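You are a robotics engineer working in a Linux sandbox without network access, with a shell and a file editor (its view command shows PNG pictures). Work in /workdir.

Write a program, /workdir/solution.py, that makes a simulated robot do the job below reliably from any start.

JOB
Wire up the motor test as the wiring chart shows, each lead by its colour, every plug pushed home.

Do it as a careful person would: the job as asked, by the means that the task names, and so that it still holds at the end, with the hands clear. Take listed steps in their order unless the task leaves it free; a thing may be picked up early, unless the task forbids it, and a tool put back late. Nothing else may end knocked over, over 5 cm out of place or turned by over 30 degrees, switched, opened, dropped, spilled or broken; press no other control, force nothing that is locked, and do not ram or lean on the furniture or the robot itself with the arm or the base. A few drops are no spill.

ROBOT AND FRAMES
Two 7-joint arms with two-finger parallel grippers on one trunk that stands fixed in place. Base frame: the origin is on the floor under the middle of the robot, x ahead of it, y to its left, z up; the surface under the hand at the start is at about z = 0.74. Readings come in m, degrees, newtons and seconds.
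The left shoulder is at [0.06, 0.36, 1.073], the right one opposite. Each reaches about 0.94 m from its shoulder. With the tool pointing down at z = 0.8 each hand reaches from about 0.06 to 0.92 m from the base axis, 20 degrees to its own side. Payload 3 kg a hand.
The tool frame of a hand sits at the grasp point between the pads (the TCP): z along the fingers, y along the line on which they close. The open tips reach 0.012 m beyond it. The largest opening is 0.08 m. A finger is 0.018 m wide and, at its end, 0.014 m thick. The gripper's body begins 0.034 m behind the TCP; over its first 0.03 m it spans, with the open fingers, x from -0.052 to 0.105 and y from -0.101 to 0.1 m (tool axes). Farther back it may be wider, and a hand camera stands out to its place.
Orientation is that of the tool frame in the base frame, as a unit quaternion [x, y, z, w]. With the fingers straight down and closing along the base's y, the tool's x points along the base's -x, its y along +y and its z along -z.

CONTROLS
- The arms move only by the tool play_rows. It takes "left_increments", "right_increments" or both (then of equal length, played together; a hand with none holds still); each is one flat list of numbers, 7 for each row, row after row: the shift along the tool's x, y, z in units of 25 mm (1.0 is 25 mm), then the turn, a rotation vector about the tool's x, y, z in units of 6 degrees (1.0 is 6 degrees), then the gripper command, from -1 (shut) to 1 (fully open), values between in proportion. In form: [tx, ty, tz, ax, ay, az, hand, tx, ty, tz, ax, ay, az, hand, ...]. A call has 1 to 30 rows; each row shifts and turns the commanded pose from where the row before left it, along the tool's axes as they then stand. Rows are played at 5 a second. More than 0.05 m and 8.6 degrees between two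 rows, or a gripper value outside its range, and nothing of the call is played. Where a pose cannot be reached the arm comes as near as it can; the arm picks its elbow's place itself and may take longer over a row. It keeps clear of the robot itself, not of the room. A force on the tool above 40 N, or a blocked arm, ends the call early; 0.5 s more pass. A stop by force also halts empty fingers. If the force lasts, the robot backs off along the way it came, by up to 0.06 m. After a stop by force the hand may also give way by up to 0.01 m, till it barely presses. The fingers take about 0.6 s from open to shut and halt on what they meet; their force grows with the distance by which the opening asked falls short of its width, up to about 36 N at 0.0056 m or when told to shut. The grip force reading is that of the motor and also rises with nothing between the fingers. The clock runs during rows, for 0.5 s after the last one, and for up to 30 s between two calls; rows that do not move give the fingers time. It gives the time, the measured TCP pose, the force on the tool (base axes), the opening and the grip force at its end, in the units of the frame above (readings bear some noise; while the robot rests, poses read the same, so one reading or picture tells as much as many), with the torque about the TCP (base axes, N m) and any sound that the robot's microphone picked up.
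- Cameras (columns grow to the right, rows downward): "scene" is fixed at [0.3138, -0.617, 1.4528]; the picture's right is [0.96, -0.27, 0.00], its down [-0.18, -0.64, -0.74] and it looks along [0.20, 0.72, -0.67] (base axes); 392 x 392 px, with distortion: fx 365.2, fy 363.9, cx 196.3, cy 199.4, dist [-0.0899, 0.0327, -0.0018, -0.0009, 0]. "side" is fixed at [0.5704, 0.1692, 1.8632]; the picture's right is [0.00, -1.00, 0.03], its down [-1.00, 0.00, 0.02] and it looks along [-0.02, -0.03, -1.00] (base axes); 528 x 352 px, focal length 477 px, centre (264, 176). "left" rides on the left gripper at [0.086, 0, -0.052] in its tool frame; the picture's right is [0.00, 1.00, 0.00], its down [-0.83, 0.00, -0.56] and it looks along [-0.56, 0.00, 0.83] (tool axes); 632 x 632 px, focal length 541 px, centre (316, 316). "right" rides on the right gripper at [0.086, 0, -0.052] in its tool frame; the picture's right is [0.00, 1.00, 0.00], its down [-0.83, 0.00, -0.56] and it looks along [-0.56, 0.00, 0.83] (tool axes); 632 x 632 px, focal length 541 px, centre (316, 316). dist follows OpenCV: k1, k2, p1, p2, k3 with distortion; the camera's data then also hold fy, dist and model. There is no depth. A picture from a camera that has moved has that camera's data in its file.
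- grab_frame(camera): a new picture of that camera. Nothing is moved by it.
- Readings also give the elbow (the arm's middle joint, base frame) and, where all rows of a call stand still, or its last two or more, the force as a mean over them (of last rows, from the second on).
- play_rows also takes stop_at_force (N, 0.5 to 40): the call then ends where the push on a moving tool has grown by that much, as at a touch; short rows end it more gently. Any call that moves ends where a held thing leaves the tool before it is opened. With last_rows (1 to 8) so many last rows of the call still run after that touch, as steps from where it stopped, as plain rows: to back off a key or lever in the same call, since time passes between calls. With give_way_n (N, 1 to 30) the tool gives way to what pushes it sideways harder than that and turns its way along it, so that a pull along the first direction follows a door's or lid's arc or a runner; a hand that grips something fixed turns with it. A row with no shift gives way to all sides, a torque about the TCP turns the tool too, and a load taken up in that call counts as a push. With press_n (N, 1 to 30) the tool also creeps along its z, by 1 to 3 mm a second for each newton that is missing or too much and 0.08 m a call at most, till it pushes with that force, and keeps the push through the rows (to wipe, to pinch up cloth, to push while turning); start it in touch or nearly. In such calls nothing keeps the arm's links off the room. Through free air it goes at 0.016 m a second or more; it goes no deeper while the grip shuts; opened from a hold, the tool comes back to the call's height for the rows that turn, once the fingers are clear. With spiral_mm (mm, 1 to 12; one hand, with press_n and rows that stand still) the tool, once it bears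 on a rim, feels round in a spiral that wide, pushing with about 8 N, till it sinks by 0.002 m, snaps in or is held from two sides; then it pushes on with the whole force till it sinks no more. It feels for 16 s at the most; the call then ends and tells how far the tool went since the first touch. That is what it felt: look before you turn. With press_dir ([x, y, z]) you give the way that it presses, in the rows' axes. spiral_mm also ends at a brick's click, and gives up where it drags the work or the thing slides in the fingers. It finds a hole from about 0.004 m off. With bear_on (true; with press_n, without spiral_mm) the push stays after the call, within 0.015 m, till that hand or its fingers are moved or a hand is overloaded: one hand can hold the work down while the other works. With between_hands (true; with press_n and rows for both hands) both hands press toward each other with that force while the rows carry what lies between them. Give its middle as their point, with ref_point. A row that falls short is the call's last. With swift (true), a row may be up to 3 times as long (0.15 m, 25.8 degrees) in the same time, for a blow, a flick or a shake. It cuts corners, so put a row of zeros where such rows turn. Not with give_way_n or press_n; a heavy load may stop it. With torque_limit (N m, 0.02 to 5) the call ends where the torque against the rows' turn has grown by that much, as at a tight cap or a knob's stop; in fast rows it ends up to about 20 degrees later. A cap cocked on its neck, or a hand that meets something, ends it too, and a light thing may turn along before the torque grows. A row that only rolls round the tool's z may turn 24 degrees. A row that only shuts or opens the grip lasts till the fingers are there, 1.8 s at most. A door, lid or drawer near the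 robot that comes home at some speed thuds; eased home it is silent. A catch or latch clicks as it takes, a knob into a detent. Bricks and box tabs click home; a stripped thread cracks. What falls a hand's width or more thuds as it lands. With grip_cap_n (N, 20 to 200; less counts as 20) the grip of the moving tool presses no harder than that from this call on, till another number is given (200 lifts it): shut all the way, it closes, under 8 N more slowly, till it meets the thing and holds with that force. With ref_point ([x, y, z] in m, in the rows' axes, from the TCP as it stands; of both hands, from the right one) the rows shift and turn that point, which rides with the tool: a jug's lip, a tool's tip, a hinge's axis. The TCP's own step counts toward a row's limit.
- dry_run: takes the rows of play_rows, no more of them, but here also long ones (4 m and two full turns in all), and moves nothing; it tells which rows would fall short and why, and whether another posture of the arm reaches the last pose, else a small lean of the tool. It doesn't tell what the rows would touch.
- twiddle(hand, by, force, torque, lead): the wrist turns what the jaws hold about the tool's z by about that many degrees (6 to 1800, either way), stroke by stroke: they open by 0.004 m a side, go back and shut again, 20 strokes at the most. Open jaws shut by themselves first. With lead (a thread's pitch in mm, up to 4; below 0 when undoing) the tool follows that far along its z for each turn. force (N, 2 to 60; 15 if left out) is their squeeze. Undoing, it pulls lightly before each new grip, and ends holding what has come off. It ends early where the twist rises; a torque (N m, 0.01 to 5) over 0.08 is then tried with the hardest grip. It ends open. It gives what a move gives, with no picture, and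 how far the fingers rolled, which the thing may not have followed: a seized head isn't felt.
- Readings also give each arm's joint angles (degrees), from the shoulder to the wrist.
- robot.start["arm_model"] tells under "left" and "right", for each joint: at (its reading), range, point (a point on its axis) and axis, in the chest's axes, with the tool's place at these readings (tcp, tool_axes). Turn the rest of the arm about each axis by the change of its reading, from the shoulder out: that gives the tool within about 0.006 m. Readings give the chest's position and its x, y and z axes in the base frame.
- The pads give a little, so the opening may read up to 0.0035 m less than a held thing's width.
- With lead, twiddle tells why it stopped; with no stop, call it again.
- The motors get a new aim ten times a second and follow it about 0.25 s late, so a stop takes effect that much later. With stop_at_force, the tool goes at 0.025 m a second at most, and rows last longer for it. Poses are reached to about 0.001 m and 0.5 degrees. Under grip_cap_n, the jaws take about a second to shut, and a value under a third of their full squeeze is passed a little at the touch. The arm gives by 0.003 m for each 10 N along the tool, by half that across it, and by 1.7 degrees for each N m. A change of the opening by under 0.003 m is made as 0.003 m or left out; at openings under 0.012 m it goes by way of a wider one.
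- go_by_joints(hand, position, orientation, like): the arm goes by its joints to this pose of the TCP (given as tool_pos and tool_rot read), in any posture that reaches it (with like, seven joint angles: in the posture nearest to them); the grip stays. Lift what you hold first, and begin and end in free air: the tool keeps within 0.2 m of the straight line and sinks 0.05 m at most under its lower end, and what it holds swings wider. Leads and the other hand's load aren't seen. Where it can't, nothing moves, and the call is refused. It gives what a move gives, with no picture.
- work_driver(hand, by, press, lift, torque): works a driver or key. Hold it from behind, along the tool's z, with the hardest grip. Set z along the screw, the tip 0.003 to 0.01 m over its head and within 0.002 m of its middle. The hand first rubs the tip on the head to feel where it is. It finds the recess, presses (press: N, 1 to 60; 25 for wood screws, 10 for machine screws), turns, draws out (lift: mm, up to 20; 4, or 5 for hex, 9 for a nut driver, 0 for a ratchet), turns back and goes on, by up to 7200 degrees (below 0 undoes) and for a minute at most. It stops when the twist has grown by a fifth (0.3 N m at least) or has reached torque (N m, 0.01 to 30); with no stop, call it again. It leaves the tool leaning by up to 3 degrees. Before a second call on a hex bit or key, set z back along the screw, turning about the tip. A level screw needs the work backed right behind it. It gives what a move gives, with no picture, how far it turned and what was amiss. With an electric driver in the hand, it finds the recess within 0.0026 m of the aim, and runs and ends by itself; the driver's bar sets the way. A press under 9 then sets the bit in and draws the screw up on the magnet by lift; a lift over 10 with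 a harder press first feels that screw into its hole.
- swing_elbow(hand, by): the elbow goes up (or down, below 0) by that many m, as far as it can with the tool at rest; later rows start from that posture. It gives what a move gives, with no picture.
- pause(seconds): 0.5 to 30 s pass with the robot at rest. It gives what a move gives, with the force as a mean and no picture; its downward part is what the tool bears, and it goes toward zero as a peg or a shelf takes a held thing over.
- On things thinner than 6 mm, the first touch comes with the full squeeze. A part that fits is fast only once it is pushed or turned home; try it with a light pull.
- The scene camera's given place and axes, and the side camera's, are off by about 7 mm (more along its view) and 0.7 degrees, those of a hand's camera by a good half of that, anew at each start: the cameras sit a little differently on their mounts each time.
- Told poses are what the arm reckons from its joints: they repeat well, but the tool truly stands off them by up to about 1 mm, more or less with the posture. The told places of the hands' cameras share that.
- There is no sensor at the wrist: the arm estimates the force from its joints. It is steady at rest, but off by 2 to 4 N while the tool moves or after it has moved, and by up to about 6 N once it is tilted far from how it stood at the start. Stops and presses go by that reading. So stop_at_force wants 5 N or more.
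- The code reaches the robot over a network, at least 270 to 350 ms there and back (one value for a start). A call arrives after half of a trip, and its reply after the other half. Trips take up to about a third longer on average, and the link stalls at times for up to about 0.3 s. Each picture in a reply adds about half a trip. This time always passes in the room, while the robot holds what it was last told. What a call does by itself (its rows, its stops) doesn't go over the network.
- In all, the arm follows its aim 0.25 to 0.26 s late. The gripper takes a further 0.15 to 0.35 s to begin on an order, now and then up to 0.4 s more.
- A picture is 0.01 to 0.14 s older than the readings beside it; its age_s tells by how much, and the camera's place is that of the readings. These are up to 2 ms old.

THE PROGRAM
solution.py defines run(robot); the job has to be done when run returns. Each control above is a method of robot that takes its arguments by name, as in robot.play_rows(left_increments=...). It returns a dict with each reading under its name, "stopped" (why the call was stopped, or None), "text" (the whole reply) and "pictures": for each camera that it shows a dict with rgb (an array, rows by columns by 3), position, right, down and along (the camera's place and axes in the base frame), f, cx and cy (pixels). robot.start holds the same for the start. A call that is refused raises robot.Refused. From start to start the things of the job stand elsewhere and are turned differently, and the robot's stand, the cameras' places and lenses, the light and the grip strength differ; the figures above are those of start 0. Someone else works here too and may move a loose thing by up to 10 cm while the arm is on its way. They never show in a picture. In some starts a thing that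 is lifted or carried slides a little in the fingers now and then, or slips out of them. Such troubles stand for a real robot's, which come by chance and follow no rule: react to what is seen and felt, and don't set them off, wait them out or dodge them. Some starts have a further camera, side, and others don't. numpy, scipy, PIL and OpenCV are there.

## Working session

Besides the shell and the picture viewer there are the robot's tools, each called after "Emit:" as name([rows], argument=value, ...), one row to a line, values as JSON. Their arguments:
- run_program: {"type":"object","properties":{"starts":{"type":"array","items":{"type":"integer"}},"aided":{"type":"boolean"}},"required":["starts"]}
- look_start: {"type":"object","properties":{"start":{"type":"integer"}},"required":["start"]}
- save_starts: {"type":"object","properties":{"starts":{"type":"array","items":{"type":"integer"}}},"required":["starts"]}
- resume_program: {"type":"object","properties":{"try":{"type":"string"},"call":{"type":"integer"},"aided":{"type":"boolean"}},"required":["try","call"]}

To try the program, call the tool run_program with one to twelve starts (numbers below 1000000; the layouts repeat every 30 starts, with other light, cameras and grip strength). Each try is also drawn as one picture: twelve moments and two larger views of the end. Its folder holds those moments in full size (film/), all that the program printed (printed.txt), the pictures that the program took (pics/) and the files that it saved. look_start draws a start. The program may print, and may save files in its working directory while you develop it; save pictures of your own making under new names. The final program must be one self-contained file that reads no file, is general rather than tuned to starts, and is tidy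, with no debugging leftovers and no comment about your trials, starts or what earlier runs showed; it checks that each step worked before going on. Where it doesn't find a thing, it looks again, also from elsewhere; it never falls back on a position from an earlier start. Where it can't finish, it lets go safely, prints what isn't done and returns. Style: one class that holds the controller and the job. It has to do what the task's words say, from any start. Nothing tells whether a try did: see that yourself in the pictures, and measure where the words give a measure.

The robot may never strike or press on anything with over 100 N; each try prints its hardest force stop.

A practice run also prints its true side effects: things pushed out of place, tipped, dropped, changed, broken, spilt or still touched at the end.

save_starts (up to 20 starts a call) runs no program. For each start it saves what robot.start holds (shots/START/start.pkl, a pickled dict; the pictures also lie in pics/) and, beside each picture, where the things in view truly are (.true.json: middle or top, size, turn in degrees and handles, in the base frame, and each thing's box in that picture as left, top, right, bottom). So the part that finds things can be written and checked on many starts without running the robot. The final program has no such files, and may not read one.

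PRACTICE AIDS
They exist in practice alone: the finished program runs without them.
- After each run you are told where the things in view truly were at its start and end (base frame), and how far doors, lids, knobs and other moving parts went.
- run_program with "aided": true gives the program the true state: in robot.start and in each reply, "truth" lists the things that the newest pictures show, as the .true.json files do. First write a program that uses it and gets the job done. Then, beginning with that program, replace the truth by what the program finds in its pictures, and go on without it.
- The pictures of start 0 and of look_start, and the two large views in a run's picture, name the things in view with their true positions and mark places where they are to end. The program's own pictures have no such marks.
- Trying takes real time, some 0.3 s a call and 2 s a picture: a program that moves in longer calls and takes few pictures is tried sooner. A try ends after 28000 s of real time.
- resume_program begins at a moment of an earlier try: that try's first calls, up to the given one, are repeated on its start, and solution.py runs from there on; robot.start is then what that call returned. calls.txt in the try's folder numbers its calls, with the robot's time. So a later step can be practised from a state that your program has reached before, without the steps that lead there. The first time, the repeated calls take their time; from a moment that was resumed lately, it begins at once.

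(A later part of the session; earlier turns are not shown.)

```bash
cd /workdir; sed -n 1,350p src/d_job.py
```

```text
    # ------------------------------------------------------------------ survey

    def photograph(self, targets):
        """Sends hands to viewpoints and takes a picture with each."""
        if any(self.twists(hand, target) for hand, target in targets.items()):
            self.clear_hands()
        self.move({hand: self.aloft(hand, target) for hand, target in targets.items()})
        return [self.snapshot(hand) for hand in targets]

    def survey(self):
        """Looks over the table and notes where the boxes, the leads and the loose plugs are."""
        shots = []
        for x, ys, tilt in ((0.62, (0.47, -0.36), 22), (0.68, (0.24, -0.1), 22), (0.53, (0.2, -0.14), 3)):
            shots += self.photograph({hand: self.viewpoint(np.array([x, y, LYING]), 0.5, tilt=tilt)
                                      for hand, y in zip(SIDE, ys)})
        if not self.cameras:
            self.cameras = {hand: self.calibrate([s for s in shots if s.hand == hand]) for hand in SIDE}
        self.overview = [self.develop(shot) for shot in shots]
        further = [(0.6, 0.17), (0.74, 0.3), (0.55, 0.33)]
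        while not self.find_boxes(self.overview):
            if not further:
                raise Setback("the boxes were not found")
            x, y = further.pop(0)
            self.overview += map(self.develop, self.photograph(
                {hand: self.viewpoint(np.array([x, y - 0.34 * (hand == "right"), LYING]), 0.46, tilt=12)
                 for hand in SIDE}))
        self.map_table()
        if not self.chart:
            self.consult_chart()
        self.surveyed = True

    def consult_chart(self):
        foot = np.mean([self.socket(name) for name in BACK_ROW], 0) + [0.2, 0, 0.07]
        for hand, shift, distance in (("left", 0, 0.52), ("right", 0, 0.52), ("left", 0.06, 0.46),
                                      ("right", -0.06, 0.58)):
            self.visit(hand, self.viewpoint(foot + [0, shift, 0], distance, -12 * SIDE[hand], -12))
            self.chart = self.read_chart(self.look(hand), foot)
            note(self.chart)  #D
            if self.chart:
                return
        raise Setback("the wiring chart could not be read")

    def map_table(self):
        """Notes where the overview shows clutter or no table, and where each lead lies."""
        floor = lattice(np.arange(0.16, 0.92, 0.002), np.arange(-0.62, 0.72, 0.002), TABLE)
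        bare, seen = np.zeros(floor.shape[:2], bool), np.zeros(floor.shape[:2], bool)
        cables = {colour: np.zeros(floor.shape[:2], bool) for colour in LEADS}
        for view in self.overview:
            where = pixels(view, floor)
            shown = sample(view.free * self.off_solids(view), where) > 0.99
            tones = sample(view.tones, where)
            shares = {colour: sample(self.share(view, colour), where) > 0.3 for colour in LEADS}
            wooden = (np.linalg.norm(tones[..., :2] - WOOD, axis=2) < 0.045) & (tones[..., 2] > -0.5)
            odd = cv2.morphologyEx((shown & ~wooden).astype("u1"), cv2.MORPH_OPEN, np.ones((9, 9))) > 0
            bare |= shown & ~odd
            seen |= shown
            for colour, share in shares.items():
                cables[colour] |= shown & share & ~odd
        self.clutter = floor[::3, ::3][(seen & ~bare)[::3, ::3]]
        self.cables = {colour: floor[lies & bare] for colour, lies in cables.items()}

    # ------------------------------------------------------------------ room for the hands

    def solids(self):
        """The boxes and the seated plugs as (origin, yaw, area, top)."""
        for name, box in self.boxes.items():
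            for top, area in [(BOXES[name]["top"], BOXES[name]["body"])] + BOXES[name]["humps"]:
                yield box.place, box.yaw, area, top
        for name in self.home:
            place = self.socket(name)
            yield place, 0, (-0.007, 0.007, -0.007, 0.007), place[2] + 0.042

    def gap(self, points):
        """Distance from each point to the nearest solid, sideways or down."""
        least = np.full(points.shape[:-1], 1.0)
        for origin, yaw, (x0, x1, y0, y1), top in self.solids():
            x, y, _ = np.moveaxis((points - origin) @ turned(yaw), -1, 0)
            beside = np.hypot(np.maximum(np.maximum(x0 - x, x - x1), 0), np.maximum(np.maximum(y0 - y, y - y1), 0))
            least = np.minimum(least, np.where(beside > 0, np.maximum(beside, points[..., 2] - top),
                                               points[..., 2] - top))
        return least

    @staticmethod
    def hand_points(place, attitude, opening):
        """Points on the underside of a hand: fingers first, then palm, bracket and camera."""
        fingers = [(x, side * (opening / 2 + y), z) for x in (-0.009, 0.009) for side in (-1, 1)
                   for y, z in ((0, 0.012), (0.013, 0.011), (0.018, -0.008), (0.026, -0.025))]
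        palm = [(x, y, z) for y in np.linspace(-0.1, 0.1, 21)
                for x, z in ((-0.012, -0.034), (0.012, -0.034), (-0.024, -0.05), (0.024, -0.05))]
        rest = [(x, y, z) for y in (-0.016, 0, 0.016) for x, z in (
            (-0.052, -0.046), (-0.03, -0.046), (0.09, -0.048), (0.072, -0.06), (0.106, -0.072))]
        return place + np.array(fingers + palm + rest) @ tool_axes(attitude).T

    @staticmethod
    def nearest(points, others):
        """Distance from each point to the nearest of the others, as seen from above."""
        return cKDTree(others[:, :2]).query(points[..., :2])[0] if len(others) else np.ones(points.shape[:-1])

    def plugging_yaw(self, hand, name, anchor):
        """The yaw in which a hand has room at a socket and lets the cable fall clear of the others.

        The cable leaves by the hand's back, which should face the robot and the lead's other end.
        """
        place = self.socket(name) + UP * PROUD
        low, high = self.yaw_range(hand, place)

        def cost(yaw):
            room = self.gap(self.hand_points(place, (yaw, 0, 0), 0.024)[16:]).min()
            away = abs(wrap(yaw - bearing(anchor - place)))
            return (1e4 * max(0.008 - room, 0) + 0.06 * abs(SIDE[hand] * yaw - 60) + 0.3 * abs(wrap(yaw - 180))
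                    + 0.4 * span(anchor, place) * away + 0.5 * max(away - 110, 0))

        return min(SIDE[hand] * np.arange(max(low + 15, -200), high - 5, 5), key=cost)

    @staticmethod
    def turning_place(hand, wish):
        """The place nearest to the wish in which both wrists can do their part in turning a plug."""
        x = np.clip(wish[0], 0.44, 0.55)
        return np.array([x, SIDE[hand] * np.clip(SIDE[hand] * wish[1], 0.4 - 0.62 * x, 0.28), TURNING_HEIGHT])

    def free_spot(self, hand, colour, anchor, sockets):
        """Open table within the cable's reach of the anchor, from where a hand can serve a socket."""
        spots = lattice(np.arange(0.3, 0.76, 0.02), np.arange(-0.42, 0.48, 0.02), LYING).reshape(-1, 3)
        lying = [points for other, points in self.cables.items() if other != colour]
        room = np.minimum(self.gap(spots * [1, 1, 0]), self.nearest(spots, self.clutter) + 0.04)
        apart = self.nearest(spots, np.concatenate(lying + [np.zeros((0, 3))]))
        takers = [h for h in SIDE if any(self.reaches(h, self.socket(name)) for name in sockets)]

        def strain(taker, spot):
            low, high = self.yaw_range(taker, spot)
            yaw = SIDE[taker] * self.wrist_yaw(taker, bearing(anchor - spot))
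            return (150 * max(span(spot, self.shoulder(taker)) - 0.7, 0) + 0.2 * max(low + 25 - yaw, yaw + 25 - high, 0)
                    + 100 * max(-0.2 - SIDE[taker] * spot[1], 0))

        def cost(k):
            spot, length = spots[k], span(spots[k], anchor)
            turning = self.turning_place(hand, spot + 0.17 * heading(bearing(anchor - spot)))
            return (100 * max(0.11 - room[k], 0) + 200 * max(0.07 - room[k], 0) + 60 * max(0.06 - apart[k], 0)
                    + 200 * max(length - 0.32, 0) + 5 * abs(length - 0.24) + 50 * max(0.34 - spot[0], 0)
                    + 200 * max(span(spot, turning) - 0.23, 0) + min([25] + [strain(h, spot) for h in takers])
                    + sum(4 for used in self.used_spots[colour] if span(used, spot) < 0.05)
                    + 200 * max(abs(span(spot, self.shoulder(hand)) - 0.49) - 0.15, 0))

        best = min(range(len(spots)), key=cost)
        note("spot", spots[best], "cost %.1f room %.3f apart %.3f anchor %.3f" % (cost(best), room[best], apart[best], span(spots[best], anchor)))  #D
        return spots[best]

    # ------------------------------------------------------------------ picking up

    def open_sockets(self, colour):
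        return [name for name in self.chart[colour] if name not in self.home]

    def anchor(self, colour):
        """Where the other end of a lead is: in its socket, or where it was laid."""
        seated = [name for name in self.chart[colour] if name in self.home]
        return self.socket(seated[0]) if seated else self.laid.get(colour)

    def sight_plugs(self, views, colour, least=0.4, grounds=(TABLE,)):
        """The loose plugs of a colour that the views show at least so clearly, each once."""
        plugs = [plug for view, ground in product(views, grounds) for plug in self.find_plugs(view, colour, ground)]
        kept = []
        for plug in sorted(plugs, key=lambda p: -p.score):
            if (plug.score > least and any(self.reaches(hand, plug.front) for hand in SIDE)
                    and all(span(self.middle(plug), self.middle(other)) > 0.02 for other in kept)):
                kept.append(plug)
        return kept[:len(self.open_sockets(colour))]

    @staticmethod
    def middle(plug):
        return plug.front - plug.axis * BARREL / 2

    def hindrance(self, plug, slide, run_up):
        """Rates what lies on a plug or beside it where the pads take it, and what bulks where they land."""
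        view, frame = plug.view, turned(bearing(plug.axis))
        others = np.max([self.share(view, colour) for colour in LEADS if colour != plug.colour], 0)
        anything = np.maximum(others, self.share(view, plug.colour))

        def seen(image, xs, ys, lift=0.0):
            spots = lattice(np.arange(*xs) / 1000 + slide, np.arange(*ys) / 1000, lift)
            return sample(image, pixels(view, self.middle(plug) + spots @ frame.T))

        across = seen(others, (-10, 11), (-4, 5), 0.004).mean()
        sides = [(9 * side, 29 * side, side) for side in (-1, 1)]
        beside = max(seen(anything, (-10, 11), ys)[:, :16].mean() for ys in sides)
        landing = (1000 * run_up - 14 - 12 * (run_up > 0), 1000 * run_up + 14)
        bulk = max(cv2.blur(seen(anything, landing, ys), (9, 9)).max() for ys in sides)
        note("   hindrance", slide, run_up, "%.2f %.2f %.2f" % (across, beside, bulk)) if bulk > 0.6 else None  #D
        return 60 * max(across - 0.02, 0) + 3 * beside + 40 * max(bulk - 0.75, 0)

    def grasps(self, plug):
        """Ways to take a plug, each with a cost; a flipped grasp only serves to lay it elsewhere."""
        sockets, ways = self.open_sockets(plug.colour), []
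        stretches = {hand: min(span(self.socket(name), self.shoulder(hand)) for name in sockets) for hand in SIDE}
        for slide, run_up, toll in ((0, 0, 0), (-0.004, 0, 0.8), (0, 0.04, 3), (0, 0.06, 4), (0, -0.045, 8)):
            hindrance = toll + self.hindrance(plug, slide, run_up)
            for hand, flip, skew, roll in product(SIDE, (0, 180), (0, -12, 12, -24, 24), (0, -3, 3, -6, 6)):
                attitude = np.array([self.wrist_yaw(hand, bearing(-plug.axis) + flip + skew), roll, 0])
                place = self.middle(plug) + plug.axis * slide - tool_axes(attitude)[:, 2] * BITE
                landing, opening = place + run_up * plug.axis, 0.02 + 0.0004 * abs(skew)
                if not all(self.reaches(hand, point, attitude[0]) for point in (place, landing)):
                    continue
                points = np.array([self.hand_points(point, attitude, opening) for point in (place, landing)])
                gaps = self.gap(points)
                room = min(gaps[:, :16].min() - 0.001, gaps[:, 16:].min())
                if room < -0.001:
                    continue
                direct = not flip and stretches[hand] < REACH
                tried = [miss for miss in self.misses if span(miss.place, place) < 0.012]
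                cost = (hindrance + abs(skew) / 12 * (1 + 2 * bool(run_up)) + abs(roll) / 4 + 8 * (not direct)
                        + 1500 * max(0.004 - room, 0) + 5 * (1 - plug.score) + 2 * span(place, self.shoulder(hand))
                        + 100 * direct * max(stretches[hand] - 0.73, 0) + 100 * max(-0.25 - SIDE[hand] * place[1], 0)
                        + min(0.15 * (self.nearest(points, self.clutter) < 0.008).sum(), 5)
                        + sum(1 + 5 * (miss.run_up == run_up) * (1 + (np.abs(miss.attitude - attitude).max() < 10))
                              for miss in tried))
                ways.append(Thing(hand=hand, plug=plug, place=place, attitude=attitude, opening=opening,
                                  run_up=run_up, direct=direct, cost=cost))
        return ways

    def best_grasp(self, plugs):
        return min((way for plug in plugs for way in self.grasps(plug)), key=lambda way: way.cost, default=None)

    def search(self, colour):
        """Looks over the table, first where the lead is expected, till a plug can be taken."""
        expected = self.laid.get(colour)
        spots = [(0.45, 0.22), (0.45, -0.12), (0.66, 0.42), (0.66, -0.32), (0.7, 0.05), (0.4, 0.5), (0.4, -0.4)]
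        if expected is not None:
            spots = [expected[:2] + [0.04, 0]] + sorted(spots, key=lambda spot: span(spot, expected))
        views = []
        for spot in spots:
            hand = min(SIDE, key=lambda h: (SIDE[h] * spot[1] < -0.2, min(
                span(self.socket(name), self.shoulder(h)) for name in self.open_sockets(colour))))
            self.visit(hand, self.viewpoint(np.array([*spot, LYING]), 0.4, tilt=15))
            views.append(self.look(hand))
            grasp = self.best_grasp(self.sight_plugs(views[-1:], colour))
            if grasp:
                return grasp
        grasp = self.best_grasp(self.sight_plugs(views, colour, 0.25, GROUNDS))
        if grasp is None:
            raise Setback(f"no {colour} plug could be found and taken")
        return grasp

    def approach(self, colour):
        """Brings a hand over a loose plug of this colour and gives the grasp, as seen from there."""
        seen = [] if colour in self.laid else self.sight_plugs(self.overview, colour)
        grasp = self.best_grasp(seen) or self.search(colour)
        for _ in range(5):
            hand = grasp.hand
            hover = goal(grasp.place + UP * 0.1, (grasp.attitude[0], 0, 0), grasp.opening)
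            if not self.visit(hand, hover):
                self.misses.append(grasp)
                raise Setback(f"the hand did not get over the {colour} plug")
            view = self.look(hand)
            grasp = self.best_grasp(self.sight_plugs([view], colour) or [
                plug for plug in self.find_plugs(view, colour, grasp.plug.ground)
                if span(self.middle(plug), self.middle(grasp.plug)) < 0.012])
            if grasp is None:
                grasp = self.search(colour)
            elif (grasp.hand == hand and span(grasp.place, hover.place) < 0.05
                  and abs(grasp.attitude[0] - hover.attitude[0]) < 50):
                return grasp
        raise Setback(f"the {colour} plug did not stay in sight")

    def creep(self, hand, target):
        """Moves gently to a goal; tells whether nothing was in the way."""
        for _ in range(2):
            self.move({hand: [goal(target.place, target.attitude, step=0.005)]}, stop_at_force=10)
            if np.linalg.norm(self.place(hand) - target.place) < 0.0025:
                return True
        return False

    def take(self, grasp):
        """Comes down round a plug and shuts; a run-up along the table first shoves aside what lies close."""
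        hand, landing = grasp.hand, grasp.place + grasp.run_up * grasp.plug.axis
        height = 0.07 if self.nearest(landing, self.clutter) < 0.13 else 0.035
        self.must_move({hand: [goal(landing + UP * height, grasp.attitude, grasp.opening)]})
        if not self.creep(hand, goal(landing, grasp.attitude)) or (grasp.run_up and not self.creep(hand, grasp)):
            return False
        if 0.008 < self.set_fingers(hand, 0) < 0.0128:
            return True
        self.set_fingers(hand, grasp.opening)
        return False

    def pick(self, colour):
        """Lifts a loose plug of this colour off the table and gives the grasp."""
        grasp = self.approach(colour)
        hand = grasp.hand
        note("grasp", colour, hand, grasp.place, grasp.attitude.round(), "RUNUP" * bool(grasp.run_up), grasp.run_up, "cost %.1f score %.2f" % (grasp.cost, grasp.plug.score), self.middle(grasp.plug), round(bearing(grasp.plug.axis)), "TRUE", true_plugs(colour))  #D
        if not self.take(grasp):
            self.misses.append(grasp)
            raise Setback(f"the fingers did not close on the {colour} plug alone")
        axes, way = self.axes(hand), np.sign(grasp.plug.axis @ self.axes(hand)[:, 0])
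        middle = (self.middle(grasp.plug) - self.place(hand)) @ axes * [1, 0, 1]
        self.held[hand] = Thing(colour=colour, axis=np.array([way, 0, 0]), front=middle + [way * BARREL / 2, 0, 0])
        self.carry(hand, [goal(grasp.place + UP * 0.05, grasp.attitude, step=0.015),
                          goal([*self.lifting_spot(grasp)[:2], 0.97], (grasp.attitude[0], 0, 0), step=0.02)])
        self.untwist(hand)
        return grasp

    def lifting_spot(self, grasp):
        """Where to lift a plug so that its cable stays slack and drags no box along.

        A cable that touches a box may lie under its edge, and is drawn straight up from there.
        """
        colour = grasp.plug.colour
        if len(self.open_sockets(colour)) == 1:
            way = self.anchor(colour) - grasp.place
            return grasp.place + unit(way) * max(span(way, (0, 0)) - 0.24, 0)
        cable = self.cables.get(colour, np.zeros((0, 3)))
        cable = cable[within((cable - grasp.place) @ turned(bearing(grasp.plug.axis)), (-0.27, 0, -0.13, 0.13))]
        touching = cable[self.gap(cable * [1, 1, 0]) < 0.014]
        if len(touching) < 4:
            return grasp.place
        self.surveyed = False
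        snag = touching.mean(0)
        snag += 0.04 * heading(bearing(snag - min((self.on_box(box, 0.035, 0) for box in self.boxes.values()),
                                                  key=lambda middle: span(middle, snag))))
        note("outward", len(touching), touching.mean(0), snag, self.reaches(grasp.hand, snag, grasp.attitude[0]))  #D
        return snag if self.reaches(grasp.hand, snag, grasp.attitude[0]) else grasp.place

    def carry(self, hand, goals, others=None):
        """Moves a held plug and makes sure that it came along."""
        arrived = self.move({hand: goals, **(others or {})})
        if self.width(hand) < 0.007:
            raise Setback(f"the {self.held.pop(hand).colour} plug slipped out of the fingers")
        if not arrived:
            raise Setback("an arm did not get where it was sent")

    def lay_out(self, hand, socket, later):
        """Peels a lead off the table and lands its free plug on open table near the first socket."""
        colour, start, shoulder = self.held[hand].colour, self.place(hand), self.shoulder(hand)
        spot = self.free_spot(hand, colour, socket, later)

        def above(point, height, inset=0.05):
            way = heading(bearing(point - shoulder))
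            reach = np.clip(span(point, shoulder) - inset, 0.28, 0.66 - 0.9 * max(height - 1.24, 0))
            return goal([*(shoulder + way * reach)[:2], height], (20 * SIDE[hand], 0, 0), step=0.035)

        self.cables.pop(colour, None)
        self.laid[colour] = spot
        self.carry(hand, [above(start, TABLE + HANG, 0), above(start, TABLE + HANG + 0.11),
                          above(spot, TABLE + HANG + 0.11), above(spot, TABLE + HANG + 0.01)])
        return self.turning_place(hand, spot + 0.17 * heading(bearing(socket - spot)))

    def put_down(self, hand):
        """Lays the held plug on open table, its back toward the lead's other end, and lets it go."""
        held = self.held[hand]
        anchor = self.anchor(held.colour)
        anchor = self.place(hand) if anchor is None else anchor
        spot = self.free_spot(hand, held.colour, anchor, self.open_sockets(held.colour))
        low, high = self.yaw_range(hand, spot)
```

```bash
cd /workdir; sed -n 351,700p src/d_job.py; cat src/z_dev.py
```

```text
        yaw = self.wrist_yaw(hand, bearing(anchor - spot) + 180 * (held.axis[0] < -0.5))
        yaw = SIDE[hand] * np.clip(SIDE[hand] * yaw, low + 10, high - 10)
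        depth = max(0.012, *(held.front[2] + held.axis[2] * length + radius
                             for length, radius in ((PIN, 0.002), (0, RADIUS), (-0.042, 0.004))))
        self.visit(hand, goal([*spot[:2], TABLE + depth + 0.04], (yaw, 0, 0)))
        self.creep(hand, goal([*spot[:2], TABLE + depth + 0.002], (yaw, 0, 0)))
        del self.held[hand]
        self.laid[held.colour] = spot
        self.used_spots[held.colour].append(spot)
        self.set_fingers(hand, 0.026)
        self.rise(hand, 0.87)

    # ------------------------------------------------------------------ turning a plug in the hand

    def held_plug(self, hand):
        held, axes = self.held[hand], self.axes(hand)
        return Thing(colour=held.colour, front=self.place(hand) + axes @ held.front, axis=axes @ held.axis)

    def slant(self, hand):
        """The angle from the fingers to the held plug, counted toward the camera."""
        return bearing(self.held[hand].axis[::-2])

    def sits_well(self, hand):
        """Whether the held plug points along the fingers and stands out as far as it should."""
        held = self.held[hand]
        return (abs(self.slant(hand)) < 18 and abs(held.front[2] - PROUD) < 0.007
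                and abs(self.middle(held)[0]) < 0.006)

    def refit(self, view, plug, leeway):
        """Corrects the place of a plug that is between a hand's fingers, if its face shows clearly."""
        side = view.tool_axes[:, 1]
        fit = self.fit_plug(view, plug, np.column_stack([plug.axis, side, np.cross(plug.axis, side)]), leeway)
        best = fit if fit.face > 0.45 else plug  #D
        note("held", "score %.2f sides %.2f face %.2f" % (getattr(plug, "score", 0), fit.sides, fit.face), "front", ((best.front - view.tool) @ view.tool_axes * 1000).round(1), "slant %.1f" % np.degrees(np.arctan2(*(best.axis @ view.tool_axes)[::2])), "TRUE", [((np.array(c) - view.tool) @ view.tool_axes * 1000).round(1).tolist() + [y, t] for c, y, t in true_plugs(plug.colour) if span(c, view.tool) < 0.05 and abs(c[2] - view.tool[2]) < 0.04])  #D
        return fit if fit.face > 0.45 else plug

    def sight_held(self, hand):
        """Looks how the held plug sits between the pads by now; gives the view."""
        view, plug = self.look(hand), self.held_plug(hand)
        found = self.find_held(view, plug, range(-100, 101, 5))
        self.note_held(hand, self.refit(view, found if found.score > 1.3 else plug, (1, 1, 1, 0.1, 0.3)))
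        return view

    def note_held(self, hand, plug):
        axes = self.axes(hand)
        self.held[hand] = Thing(colour=plug.colour, front=(plug.front - self.place(hand)) @ axes,
                                axis=unit(plug.axis @ axes * [1, 0, 1]))

    def turn_plug(self, hand, where, across=False):
        """Has the other hand hold the pin while this one takes the barrel from behind, or across."""
        helper, yaw, clearance = OTHER[hand], 90 * SIDE[hand], 0.0046

        def pointing(plug):
            return bearing([-plug.axis[2], plug.axis[1] * -SIDE[hand]]) % 360

        def at_pin(plug, back):
            attitude = (yaw, 0, pointing(plug) - 200)
            return goal(plug.front + plug.axis * clearance - tool_axes(attitude)[:, 2] * (0.012 + back), attitude,
                        0.026, 0.045 if back else 0.02)

        wanted = Thing(front=where, axis=tool_axes((yaw, 0, 125))[:, 2])
        for _ in range(4):
            slant = self.slant(hand)
            if not -25 < slant < 108:
                raise Setback(f"the {self.held[hand].colour} plug lay the wrong way in the fingers")
            attitude = (yaw, 0, np.clip(125 - slant, 25, 125))
            self.carry(hand, [goal(where - tool_axes(attitude) @ self.held[hand].front, attitude, step=0.03)],
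                       {helper: [at_pin(wanted, 0.2)]})
            self.sight_held(hand)
            plug = self.held_plug(hand)
            if abs(self.slant(hand) - slant) < 10:
                self.must_move({helper: [at_pin(plug, 0.03), at_pin(plug, 0)]})
                width = self.set_fingers(helper, 0)
                if 0.0012 < width < 0.0045:
                    break
                clearance += 0.0013 if width > 0.0045 else -0.001
                self.set_fingers(helper, 0.026)
                self.move({helper: [at_pin(plug, 0.12)]})
        else:
            raise Setback(f"the pin of the {plug.colour} plug was missed")
        try:
            self.set_fingers(hand, 0.03)
            attitude = (yaw, 0, pointing(plug) - 90 * across)
            grip = np.array([BARREL / 2, 0, 0.008] if across else [0, 0, PROUD])
            self.must_move({hand: [goal(plug.front - tool_axes(attitude) @ grip, attitude)]})
            plug = self.refit(self.look(hand), plug, (2, 1.5, 1.5, 0.2, 2))
            self.note_held(hand, plug)
            if np.abs(self.held[hand].front - grip).max() > 0.0015:
                self.must_move({hand: [goal(plug.front - tool_axes(attitude) @ grip, attitude)]})
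                self.note_held(hand, plug)
        finally:
            width = self.set_fingers(hand, 0)
            self.set_fingers(helper, 0.026)
            self.move({helper: [at_pin(plug, 0.06)]})
        if not 0.009 < width < 0.0128:
            raise Setback(f"the {plug.colour} plug was not taken over")
        self.carry(hand, [goal(self.place(hand), (yaw / 2, 0, 0))], {helper: [self.parking(helper)]})

    # ------------------------------------------------------------------ plugging in

    def tip_in_hand(self, hand):
        """The tip of the held pin in the tool's axes; pictures show it too far along the line of sight."""
        held = self.held[hand]
        return held.front + held.axis * PIN + self.tip_error[hand] * np.array([0.7, 0, -1])

    def tip(self, hand):
        return self.place(hand) + self.axes(hand) @ self.tip_in_hand(hand)

    def over(self, hand, hole, height, yaw, step=0.045):
        """The goal in which the held plug stands upright with its tip this high over the hole."""
        attitude = (yaw, 0, -self.slant(hand))
        return goal(hole + UP * height - tool_axes(attitude) @ self.tip_in_hand(hand), attitude, step=step)

    def sight_socket(self, hand, name, yaw, lift):
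        """Looks at a socket from above, or from beside where it glares; gives its hole and the view."""
        hole = self.socket(name)
        for shift in ((0, 0, 0), (0, 0.04, 0), (0, -0.04, 0), (0.04, 0, 0.02)):
            self.carry(hand, lift + [self.over(hand, hole + turned(yaw) @ shift, 0.065, yaw, 0.03)])
            view, lift = self.sight_held(hand), []
            found, clearness = self.find_ring(view, hole, 0.016)
            note("ring", ((found - hole) * 1000).round(1), "%.2f" % clearness)  #D
            if not self.sits_well(hand):
                raise Slid(f"the {self.held[hand].colour} plug slid in the fingers")
            if clearness > (0.08 if name in self.doubted and span(found, hole) < 0.006 else 0.14):
                self.boxes[name.split()[0]].place += found - hole
                self.surveyed = self.surveyed and span(found, hole) < 0.008
                return found, view
        self.doubted.add(name)
        self.surveyed = False
        raise Setback(f"the socket {name} was not where it had been")

    def line_up(self, hand, name, yaw):
        """Clears a socket of cables and brings the pin close over it; gives the place of its hole."""
        high, lift = self.over(hand, self.socket(name), 0.97 - PROUD - PIN - self.socket(name)[2], yaw), []
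        if self.twists(hand, high):
            self.swing_to(hand, high)
        for length in (0.014, 0.02, 0.026, None):
            hole, view = self.sight_socket(hand, name, yaw, lift)
            way = self.cable_over(view, hole, self.laid)
            if way is None or length is None:
                break
            lift = self.sweep(hand, hole, yaw, way, length)
        self.carry(hand, [self.over(hand, hole, 0.04, yaw, 0.03), self.over(hand, hole, 0.014, yaw, 0.02)])
        closer, clearness = self.find_ring(self.sight_held(hand), hole, 0.004)
        note("ring", ((closer - hole) * 1000).round(1), "%.2f" % clearness)  #D
        if not self.sits_well(hand):
            raise Slid(f"the {self.held[hand].colour} plug slid in the fingers")
        return closer if clearness > 0.08 else hole

    def sweep(self, hand, hole, yaw, way, length):
        """Pushes a cable off a socket with the held plug's pin; gives the goals that lift it again."""
        def room(way):
            end = self.over(hand, hole + way * length, 0, yaw)
            return self.gap(self.hand_points(end.place, end.attitude, 0.012)).min()

        way = way if room(way) > min(0.002, room(-way)) else -way
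        start, end = hole - way * 0.011, hole + way * length
        note("sweep", way, length, room(way))  #D
        self.carry(hand, [self.over(hand, start, 0.04, yaw, 0.03), self.over(hand, start, 0.012, yaw, 0.02)])
        self.move({hand: [self.over(hand, start, 0.0005, yaw, 0.004), self.over(hand, end, 0.0005, yaw, 0.004)]},
                  stop_at_force=8)
        return [self.over(hand, end - way * 0.003, 0.01, yaw, 0.005), self.over(hand, end, 0.04, yaw, 0.03)]

    def insert(self, hand, name):
        """Presses the held plug into a socket and lets go of it there."""
        colour = self.held[hand].colour
        yaw = self.plugging_yaw(hand, name, self.anchor(colour))
        note("insert", name, hand, "yaw", yaw)  #D
        hole = self.line_up(hand, name, yaw)
        for mouth in self.feel_for(hand, hole, yaw):
            snapped, stayed = self.press(hand, 26)
            if snapped and stayed:
                self.tip_error[hand] += 0.4 * np.clip(hole[2] - PIN - self.tip(hand)[2], -0.002, 0.002)
                break
            if snapped or self.tip(hand)[2] < mouth[2] - 0.0065:
                if not self.ease_home(hand, mouth, yaw, snapped):
                    self.stuck.add(name)
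                break
        else:
            raise Slid(f"the {colour} plug did not find the socket {name}")
        note("home", name, name not in self.stuck, ((self.tip(hand) - hole) @ tool_axes((yaw, 0, 0)) * 1000).round(1), "tip_error %.1f" % (1000 * self.tip_error[hand]))  #D
        self.home[name] = colour
        del self.held[hand]
        self.set_fingers(hand, 0.024)
        self.move({hand: [goal(self.place(hand) + UP * 0.03, self.attitude(hand), step=0.015),
                          goal([*self.place(hand)[:2], 0.99], self.attitude(hand))]})

    def feel_for(self, hand, hole, yaw):
        """Pecks round a hole with the pin; yields the place of its mouth whenever the pin sinks in.

        The picture tells the tip's place only along a slanting line of sight, so the height of a
        touch beside the hole also tells how far beside it was.
        """
        sight = self.axes(hand) @ (self.tip_in_hand(hand) - CAMERA_PLACE)
        slant = sight * [1, 1, 0] / -sight[2]
        ahead = unit(slant)
        aside = np.cross(UP, ahead)
        touches = []
        for forth, side in ((0, 0), (0, 0), (1.3, 0), (-1.3, 0), (0, 1.4), (0, -1.4), (2.6, 0), (-2.6, 0),
                            (1.3, 1.4), (-1.3, -1.4), (1.3, -1.4), (-1.3, 1.4)):
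            late = min(touches, default=0)
            mouth = hole + (forth * ahead + side * aside) / 1000 + 0.7 * late * slant - UP * late
            for _ in range(2):
                self.carry(hand, [self.over(hand, mouth, 0.003, yaw, 0.005)])
                if span(self.tip(hand), mouth) < 0.0006:
                    break
            stroke = (mouth - UP * 0.0055 - self.tip(hand)) @ self.axes(hand)
            start = self.tip(hand)  #D
            depth = 0
            for stroke in (stroke, 0.003 * unit(stroke), 0.003 * unit(stroke)):
                ran = self.play({hand: [self.row(hand, stroke / 2)] * 2}, 1)
                before, depth = depth, mouth[2] - self.tip(hand)[2]
                note("peck", (forth, side), "start", ((start - mouth) * 1000).round(1), "end", ((self.tip(hand) - mouth) * 1000).round(1), "depth %.1f" % ((depth + late) * 1000), "F", self.force(hand))  #D
                if not (ran and max(0.0018, before + 0.0005) < depth < 0.0047):
                    break
            if ran and depth >= 0.0047:
                yield mouth
            touches.append(min(depth + late, 0.002))
            self.play({hand: [self.row(hand, 0.013 * UP @ self.axes(hand))]})
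            if min(touches) < -0.005:
                return

    def press(self, hand, push):
        """Pushes the held plug down and eases off; tells whether it snapped, and whether it stayed down."""
        way = (-UP @ self.axes(hand)).tolist()
        ran = self.play({hand: [self.row(hand)] * 8}, press_n=push, press_dir=way)
        snapped, deepest = "snap" in str(self.state.get("heard")), self.place(hand)[2]
        note("press", push, snapped, self.tip(hand), "F", self.force(hand), "w", self.width(hand))  #D
        self.play({hand: [self.row(hand)] * 4}, press_n=4, press_dir=way)
        note("rise %.2f" % (1000 * (self.place(hand)[2] - deepest)), "SPRANG" * bool(self.place(hand)[2] >= deepest + 0.0003), self.state.get("heard"))  #D
        return snapped, not ran or self.place(hand)[2] < deepest + 0.0003

    def ease_home(self, hand, mouth, yaw, snapped):
        """Lets a plug that binds in its socket right itself, takes it anew and presses again."""
        for _ in range(3):
            standing = Thing(colour=self.held[hand].colour, axis=-UP,
                             front=np.append(mouth[:2], self.held_plug(hand).front[2]))
            self.set_fingers(hand, 0.018)
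            standing = self.refit(self.look(hand), standing, (2, 1.5, 1, 2, 2))
            self.move({hand: [goal(standing.front + UP * PROUD, (yaw, 0, 0))]})
            if self.set_fingers(hand, 0) < 0.007:
                raise Setback(f"the {standing.colour} plug fell out of its socket")
            self.note_held(hand, standing)
            heard, stayed = self.press(hand, 30)
            snapped = snapped or heard
            if snapped and stayed:
                return True
        return False

    # ------------------------------------------------------------------ the job

    def wire(self, colour):
        """Brings one loose plug of this colour into a socket, or to where it is easier to take."""
        sockets, grasp = self.open_sockets(colour), self.pick(colour)
        hand = grasp.hand
        name = min(sockets, key=lambda n: (not self.reaches(hand, self.socket(n)),
                                           n in BACK_ROW, span(self.socket(n), self.shoulder(hand))))
        if len(sockets) == 2:
            where = self.lay_out(hand, self.socket(name), [n for n in sockets if n != name or not grasp.direct])
        else:
            where = self.turning_place(hand, self.anchor(colour) + [-0.15, -0.04 * SIDE[hand], 0])
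        if not grasp.direct:
            return self.put_down(hand)
        for _ in range(3):
            if not self.sits_well(hand):
                self.turn_plug(hand, where)
            try:
                return self.insert(hand, name)
            except Setback as setback:
                note("SLID", setback)  #D
                trouble = setback
            if hand not in self.held:
                raise trouble
            self.untwist(hand)
            if not isinstance(trouble, Slid):
                break
        # Let go upright, a plug may stay hanging on a pad by its cable.
        self.surveyed = False
        self.turn_plug(hand, where, across=True)
        raise trouble

    def recover(self):
        """Lays down what is held and lifts the hands."""
        for hand in SIDE:
            if hand in self.held and self.width(hand) < 0.007:
                del self.held[hand]
            if hand not in self.held:
                self.opening[hand] = max(self.opening[hand], 0.024)
            self.rise(hand, 0.95)
        for hand in list(self.held):
            self.put_down(hand)

    def next_lead(self, vain):
        """The front sockets come first, as the cables fall toward the robot; a troublesome lead waits."""
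        leads = [colour for colour in LEADS if self.open_sockets(colour) and vain[colour] < 12]
        return min(leads, default=None, key=lambda colour: (
            vain[colour] // 6, len(self.open_sockets(colour)),
            sum(name in BACK_ROW for name in self.chart[colour]), span(*map(self.socket, self.chart[colour]))))

    def check_seated(self):
        """Looks at every seated plug, and takes those that are gone off the list."""
        self.survey()
        note("seated", {name: round(max(self.stands_at(view, self.socket(name), c) for view in self.overview), 2) for name, c in self.home.items()})  #D
        gone = [name for name, colour in self.home.items()
                if all(self.stands_at(view, self.socket(name), colour) < 0.45 for view in self.overview)]
        for name in gone:
            del self.home[name]
            self.stuck.discard(name)
        return not gone

    def work(self):
        """Wires lead after lead; after setbacks it takes a new look at the table."""
        vain, setbacks = dict.fromkeys([None, *LEADS], 0), 0
        while vain[None] < 5:
            colour, seated = None, len(self.home)
            try:
                self.recover()
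                if not self.surveyed:
                    self.survey()
                colour = self.next_lead(vain)
                if setbacks >= DEV_SETBACKS or self.state["clock"] > 1900:  #D
                    self.check_seated()  #D
                    break  #D
                if colour:
                    note("=====", colour, self.open_sockets(colour))  #D
                    self.wire(colour)
                elif self.check_seated():
                    break
            except (Setback, ValueError) as setback:
                note("SETBACK", setback, "" if isinstance(setback, Setback) else __import__("traceback").format_exc())  #D
                setbacks += 1
                self.surveyed = self.surveyed and setbacks % 3 > 0
            vain[colour] += len(self.home) <= seated
        self.finish()

    def finish(self):
        """Lets go, takes the hands clear and says how far the job got."""
        for step in (self.recover, self.clear_hands):
            try:
                step()
            except (Setback, ValueError) as setback:
                print(f"While clearing up: {setback}.")
        undone = ([f"no {colour} plug in {name}" for colour in self.chart for name in self.open_sockets(colour)]
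                  + [f"the plug in {name} may not be home" for name in sorted(self.stuck)])
        if not self.chart:
            undone = ["nothing is wired, as the boxes or the chart could not be made out"]
        print("Not done: " + "; ".join(undone) + "." if undone else "All plugs are home as the chart shows.")
import os, pickle, time, builtins  #D
np.set_printoptions(precision=4, suppress=True, linewidth=250)  #D
_LOG = open("log.txt", "a") if "/runs/" in os.getcwd() else None  #D
_TAPE = [None]  #D
def note(*a):  #D
    t = _TAPE[0]  #D
    s = " ".join(str(x) for x in a).replace("array", "").replace("np.float64", "").replace("np.float32", "")  #D
    builtins.print(("%3d %4.0f " % (t.n, t.clock) if t else "") + s, file=_LOG, flush=True)  #D
class Tape:  #D
    def __init__(s, robot, replay=None, upto=0):  #D
        s.r, s.n, s.clock, s.upto, s.truth = robot, 0, 0, upto, None  #D
        s.Refused = robot.Refused if robot else KeyError  #D
        s.old = []  #D
        if replay:  #D
            f = open(replay + "/tape.pkl", "rb")  #D
            try:  #D
                while len(s.old) <= upto: s.old.append(pickle.load(f))  #D
            except EOFError: pass  #D
        s.out = open("tape.pkl", "wb") if robot else None  #D
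        s.start = s.keep("start", {}, None if replay else robot.start)  #D
        _TAPE[0] = s  #D
    def keep(s, name, kw, reply):  #D
        if reply is None:  #D
            name0, kw, packed = s.old[s.n]  #D
            assert name0 == name, (s.n, name0, name)  #D
            reply = packed if isinstance(packed, str) else dict(packed, pictures={k: dict(p, rgb=cv2.imdecode(p["rgb"], 1)) for k, p in packed.get("pictures", {}).items()})  #D
        else:  #D
            packed = reply if isinstance(reply, str) else dict(reply, pictures={k: dict(p, rgb=cv2.imencode(".png", p["rgb"])[1]) for k, p in (reply.get("pictures") or {}).items()})  #D
        if s.out: pickle.dump((name, kw, packed), s.out); s.out.flush()  #D
        if isinstance(reply, str): raise s.Refused(reply)  #D
        s.clock = reply.get("clock", s.clock) or s.clock; s.truth = reply.get("truth", s.truth)  #D
        return reply  #D
    def __getattr__(s, name):  #D
        def call(**kw):  #D
            s.n += 1  #D
            if s.n <= s.upto and s.n < len(s.old): return s.keep(name, kw, None)  #D
            if s.r is None: raise SystemExit("end of tape")  #D
            try: reply = getattr(s.r, name)(**kw)  #D
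            except s.Refused as e: reply = str(e)  #D
            return s.keep(name, kw, reply)  #D
        return call  #D
def true_plugs(colour):  #D
    t = _TAPE[0]  #D
    return [(x["centre"], x["yaw"] - 90, x["tilt"]) for x in (t and t.truth or []) if x["name"] == colour + " plug"]  #D
DEV_SETBACKS = 6  #D
```

```bash
cd /workdir/dev; cat h.py; echo ------; cat t34.py; echo -----; cat t10.py; echo ----; cat mock.py | head -80; cat an.sh lg.sh; df -h /workdir | tail -1
```

```text
import sys; sys.path.insert(0,'/workdir/dev')
import sol
from sol import *
from mont import mont
def quiet(): sol.note=lambda *a:None
def surveyed(run):
    f='/workdir/runs/%s/w.pkl'%run
    w=Wiring(Tape(None,'/workdir/runs/'+run,9999))
    if os.path.exists(f):
        d=pickle.load(open(f,'rb')); w.cameras,w.boxes,w.chart=d[:3]; w.overview=[w.develop(s) for s in shots(run)[:6]]
    else:
        w.survey(); pickle.dump((w.cameras,w.boxes,w.chart),open(f,'wb'))
    return w
def tape(run):
    f=open('/workdir/runs/%s/tape.pkl'%run,'rb'); o=[]
    try:
        while 1: o.append(pickle.load(f))
    except Exception: return o
def shots(run,only=None):
    o=[]
    for n,(name,kw,r) in enumerate(tape(run)):
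        if isinstance(r,str): continue
        if name!='grab_frame': st=r; continue
        h=kw['camera']; p=r['pictures'][h]
        if only is not None and n not in only or h not in SIDE: continue
        o.append(Thing(n=n,hand=h,rgb=cv2.imdecode(p['rgb'],1).astype('f4'),focal=p['f'],centre=np.array([p['cx'],p['cy']])-0.5,place=np.array(p['position']),axes=np.array([p[k] for k in('right','down','along')]).T,tool=np.array(st[h+'_tool_pos']),tool_axes=Rotation.from_quat(st[h+'_tool_rot']).as_matrix(),width=st[h+'_opening'],truth=r.get('truth')))
    return o
def topview(views,res=0.002,z=TABLE):
    G=lattice(np.arange(0.95,0.2,-res),np.arange(0.75,-0.65,-res),z); m=0;c=1e-6
    for v in views:
        wh=pixels(v,G); wt=sample(v.free,wh)[...,None]*np.exp(-((wh-v.centre)**2).sum(2,keepdims=True)/90**2).astype('f8')*1e20
        m=m+wt*sample(v.rgb,wh)*400/np.median(v.rgb.sum(2)); c=c+wt
    return np.clip(m/c,0,255).astype('u1')[...,::-1].copy(),G
------
from t33 import *
import time
for c in CASES:
    w,V=case(*c); out=[]
    old={k:(b.place.copy(),b.yaw) for k,b in w.boxes.items()}
    sol.note=lambda *a: out.append(a[1:]); t=time.time(); ok=w.find_boxes(V); quiet()
    print(c,ok,'%.1fs'%(time.time()-t),'min stands %.2f'%min(max(w.stands_at(v,w.socket(n),col) for v in V) for n,col in w.home.items()))
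    for o in out: print('    ',o[0],' '.join('%s%d:%.2f'%(p,y,s) for p,y,s in o[1]),'->',w.boxes[o[0]].place[:2].round(3))
-----
from mock import *
import itertools
quiet()
S=pickle.load(open('boxes.pkl','rb'))
chart={'black':['supply NEG','stand A'],'red':['supply POS','switch IN'],'yellow':['switch OUT','ammeter POS'],'blue':['ammeter NEG','stand B'],'purple':['stand C','voltmeter NEG'],'green':['stand D','voltmeter POS']}
rng=np.random.default_rng(int(sys.argv[1]) if len(sys.argv)>1 else 0)
class W(Wiring):
    def look(s,h): return None
    def sight_held(s,h): return None
    def refit(s,v,p,l): return p
    def find_ring(s,v,g,r): return g,1
    def find_plugs(s,v,c): return [Thing(front=s.laid[c])]
    def check_seated(s): return True
    def set_fingers(s,h,o):
        s.opening[h]=o; w=(0.011 if h in s.held or s.picking else 0.0023) if o==0 else o; s.robot.op[h]=w; s.state=s.robot.reply(); return w
    def hindrance(s,*a): return 0
    def approach(s,colour):
        for _ in range(99):
            if colour in s.laid: P=s.laid[colour]+np.append(rng.normal(0,0.03,2),0); a=bearing(P-s.anchor(colour))+rng.normal(0,50)
            else: P=np.array([rng.uniform(.4,.7),rng.choice([-1,1])*rng.uniform(.25,.5),LYING]); a=180+rng.normal(0,40)
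            g=s.best_grasp([Thing(colour=colour,front=P,axis=heading(a),score=1)])
            if g: break
        s.picking=True
        if not s.visit(g.hand,goal(g.place+UP*.1,(g.attitude[0],0,0),g.opening)): raise Setback('hover')
        return g
    def turn_plug(s,h,w):
        s.picking=False; s.rep(h,'pick'); super().turn_plug(h,w); s.rep(h,'turn %s'%w[:2].round(2))
    def rep(s,h,t):
        m=s.robot
        if min(m.worst.values())<12 or m.dev>0.1: print('  ',t,h,{k:round(v) for k,v in m.worst.items()},m.at.get(min(SIDE,key=m.worst.get)),'dev %.2f'%m.dev if m.dev>0.06 else '')
        m.worst={h:999 for h in SIDE}; m.dev=0
    def aim(s,h,hole,r): return hole,None
    def cable_over(s,*a): return None
    def feel_for(s,h,hole,yaw): s.carry(h,[s.over(h,hole,-0.014,yaw)]); s.Y.append('%s%d'%(h[0],yaw*SIDE[h])); yield hole
    def insert(s,h,n): s.robot.dev=0; super().insert(h,n); s.rep(h,'insert '+n)
    def survey(s): pass
    def photograph(s,t): pass
for k,bx in S.items():
    m=Mock(); w=W(m); w.boxes=bx; w.chart=chart; w.Y=[]; w.picking=False
    sol.note=lambda *a: print('  ',*a) if a[0] in('SETBACK','SWING REFUSED') else None
    w.work(); print(k,round(m.clock),list(zip([n.split()[0][0]+n.split()[1] for n in w.home],w.Y)))
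----
from h import *
import kin
class Mock:
    Refused=KeyError
    def __init__(s):
        s.q={h:np.array(kin.M[h]['at']) for h in SIDE}; s.cmd={h:kin.fk(h,s.q[h])[:2] for h in SIDE}; s.op={h:0.08 for h in SIDE}; s.clock=0; s.at={}; s.worst={h:999 for h in SIDE}; s.start=s.reply(); s.dev=0
    def reply(s):
        r=dict(stopped=None,clock=s.clock,heard='snap')
        for h in SIDE:
            p,a,_,pt=kin.fk(h,s.q[h]); r.update({h+'_tool_pos':p,h+'_tool_rot':Rotation.from_matrix(a).as_quat(),h+'_opening':s.op[h],h+'_joint angles':s.q[h].copy(),h+'_ft_force':np.zeros(3),h+'_grasp_force':30})
        return r
    def margin(s,h):
        q=s.q[h]; m=np.minimum(q-kin.LIM[:,0],kin.LIM[:,1]-q); m[3]=min(m[3]+10,q[3]-35); return m
    def play_rows(s,**kw):
        for h in SIDE:
            if h+'_increments' in kw:
                P,A=kin.fk(h,s.q[h])[:2]; rows=np.reshape(kw[h+'_increments'],(-1,7))
                for r in rows:
                    P=P+A@r[:3]*0.025; A=A@Rotation.from_rotvec(r[3:6]*6,degrees=True).as_matrix()
                    if np.abs(r[:6]).max()>1e-9: s.q[h],e,ea=kin.follow(h,s.q[h],P,A,it=2)
                    if s.margin(h).min()<s.worst[h]: s.worst[h]=s.margin(h).min(); s.at[h]='q%d %s %s'%(s.margin(h).argmin()+1,P.round(2),I(s.q[h]))
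        s.clock+=len(rows)*0.2+0.9
        return s.reply()
    def go_by_joints(s,hand,position,orientation,like):
        A=Rotation.from_quat(orientation).as_matrix(); q=np.array(like,float)
        p0,a0=kin.fk(hand,q)[:2]; rv=Rotation.from_matrix(A@a0.T).as_rotvec()
        for t in np.linspace(0.1,1,10): q,e,ea=kin.follow(hand,q,p0+t*(np.array(position)-p0),Rotation.from_rotvec(t*rv).as_matrix()@a0,it=2)
        for k in range(15):
            J=kin.fk(hand,q)[2]; q=q+0.7*(np.eye(7)-np.linalg.pinv(J)@J)@(like-q); q,e,ea=kin.follow(hand,q,np.array(position),A,it=2)
        if e>0.003 or ea>1: raise KeyError
        a,b=kin.fk(hand,s.q[hand])[0],np.array(position)
        s.dev=max(np.linalg.norm(kin.fk(hand,s.q[hand]+t*(q-s.q[hand]))[0]-(a+t*(b-a))) for t in np.linspace(0,1,9))
        s.q[hand]=q; s.clock+=4.5
        return s.reply()
def I(q): return np.round(q).astype(int)
#!/bin/bash
for r in /workdir/runs/$1_start*; do echo "## $(basename $r) pecks $(grep -c peck $r/log.txt) sweeps $(grep -c ' sweep' $r/log.txt) $(grep ' seated' $r/log.txt | tail -1 | grep -o '0\.[0-9]*' | sort | head -2 | tr '\n' ' ')"; grep "SETBACK\|SPRANG\|RUNUP\|SLID\|STOP\|shake\|outward\|REFUSED\|False\|press 30\|Trace\|Error" $r/log.txt | cut -c1-${2:-150}; done
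#!/bin/bash
# usage: lg.sh run from to [pattern to drop]
awk -v a=$2 -v b=$3 '$1+0>=a && $1+0<=b' /workdir/runs/$1/log.txt | grep -v "${4:- box \|dots\|chart\|{.bla}" | cut -c1-${5:-190}
/dev/vda        252G  5.5G   76G   7% /
```

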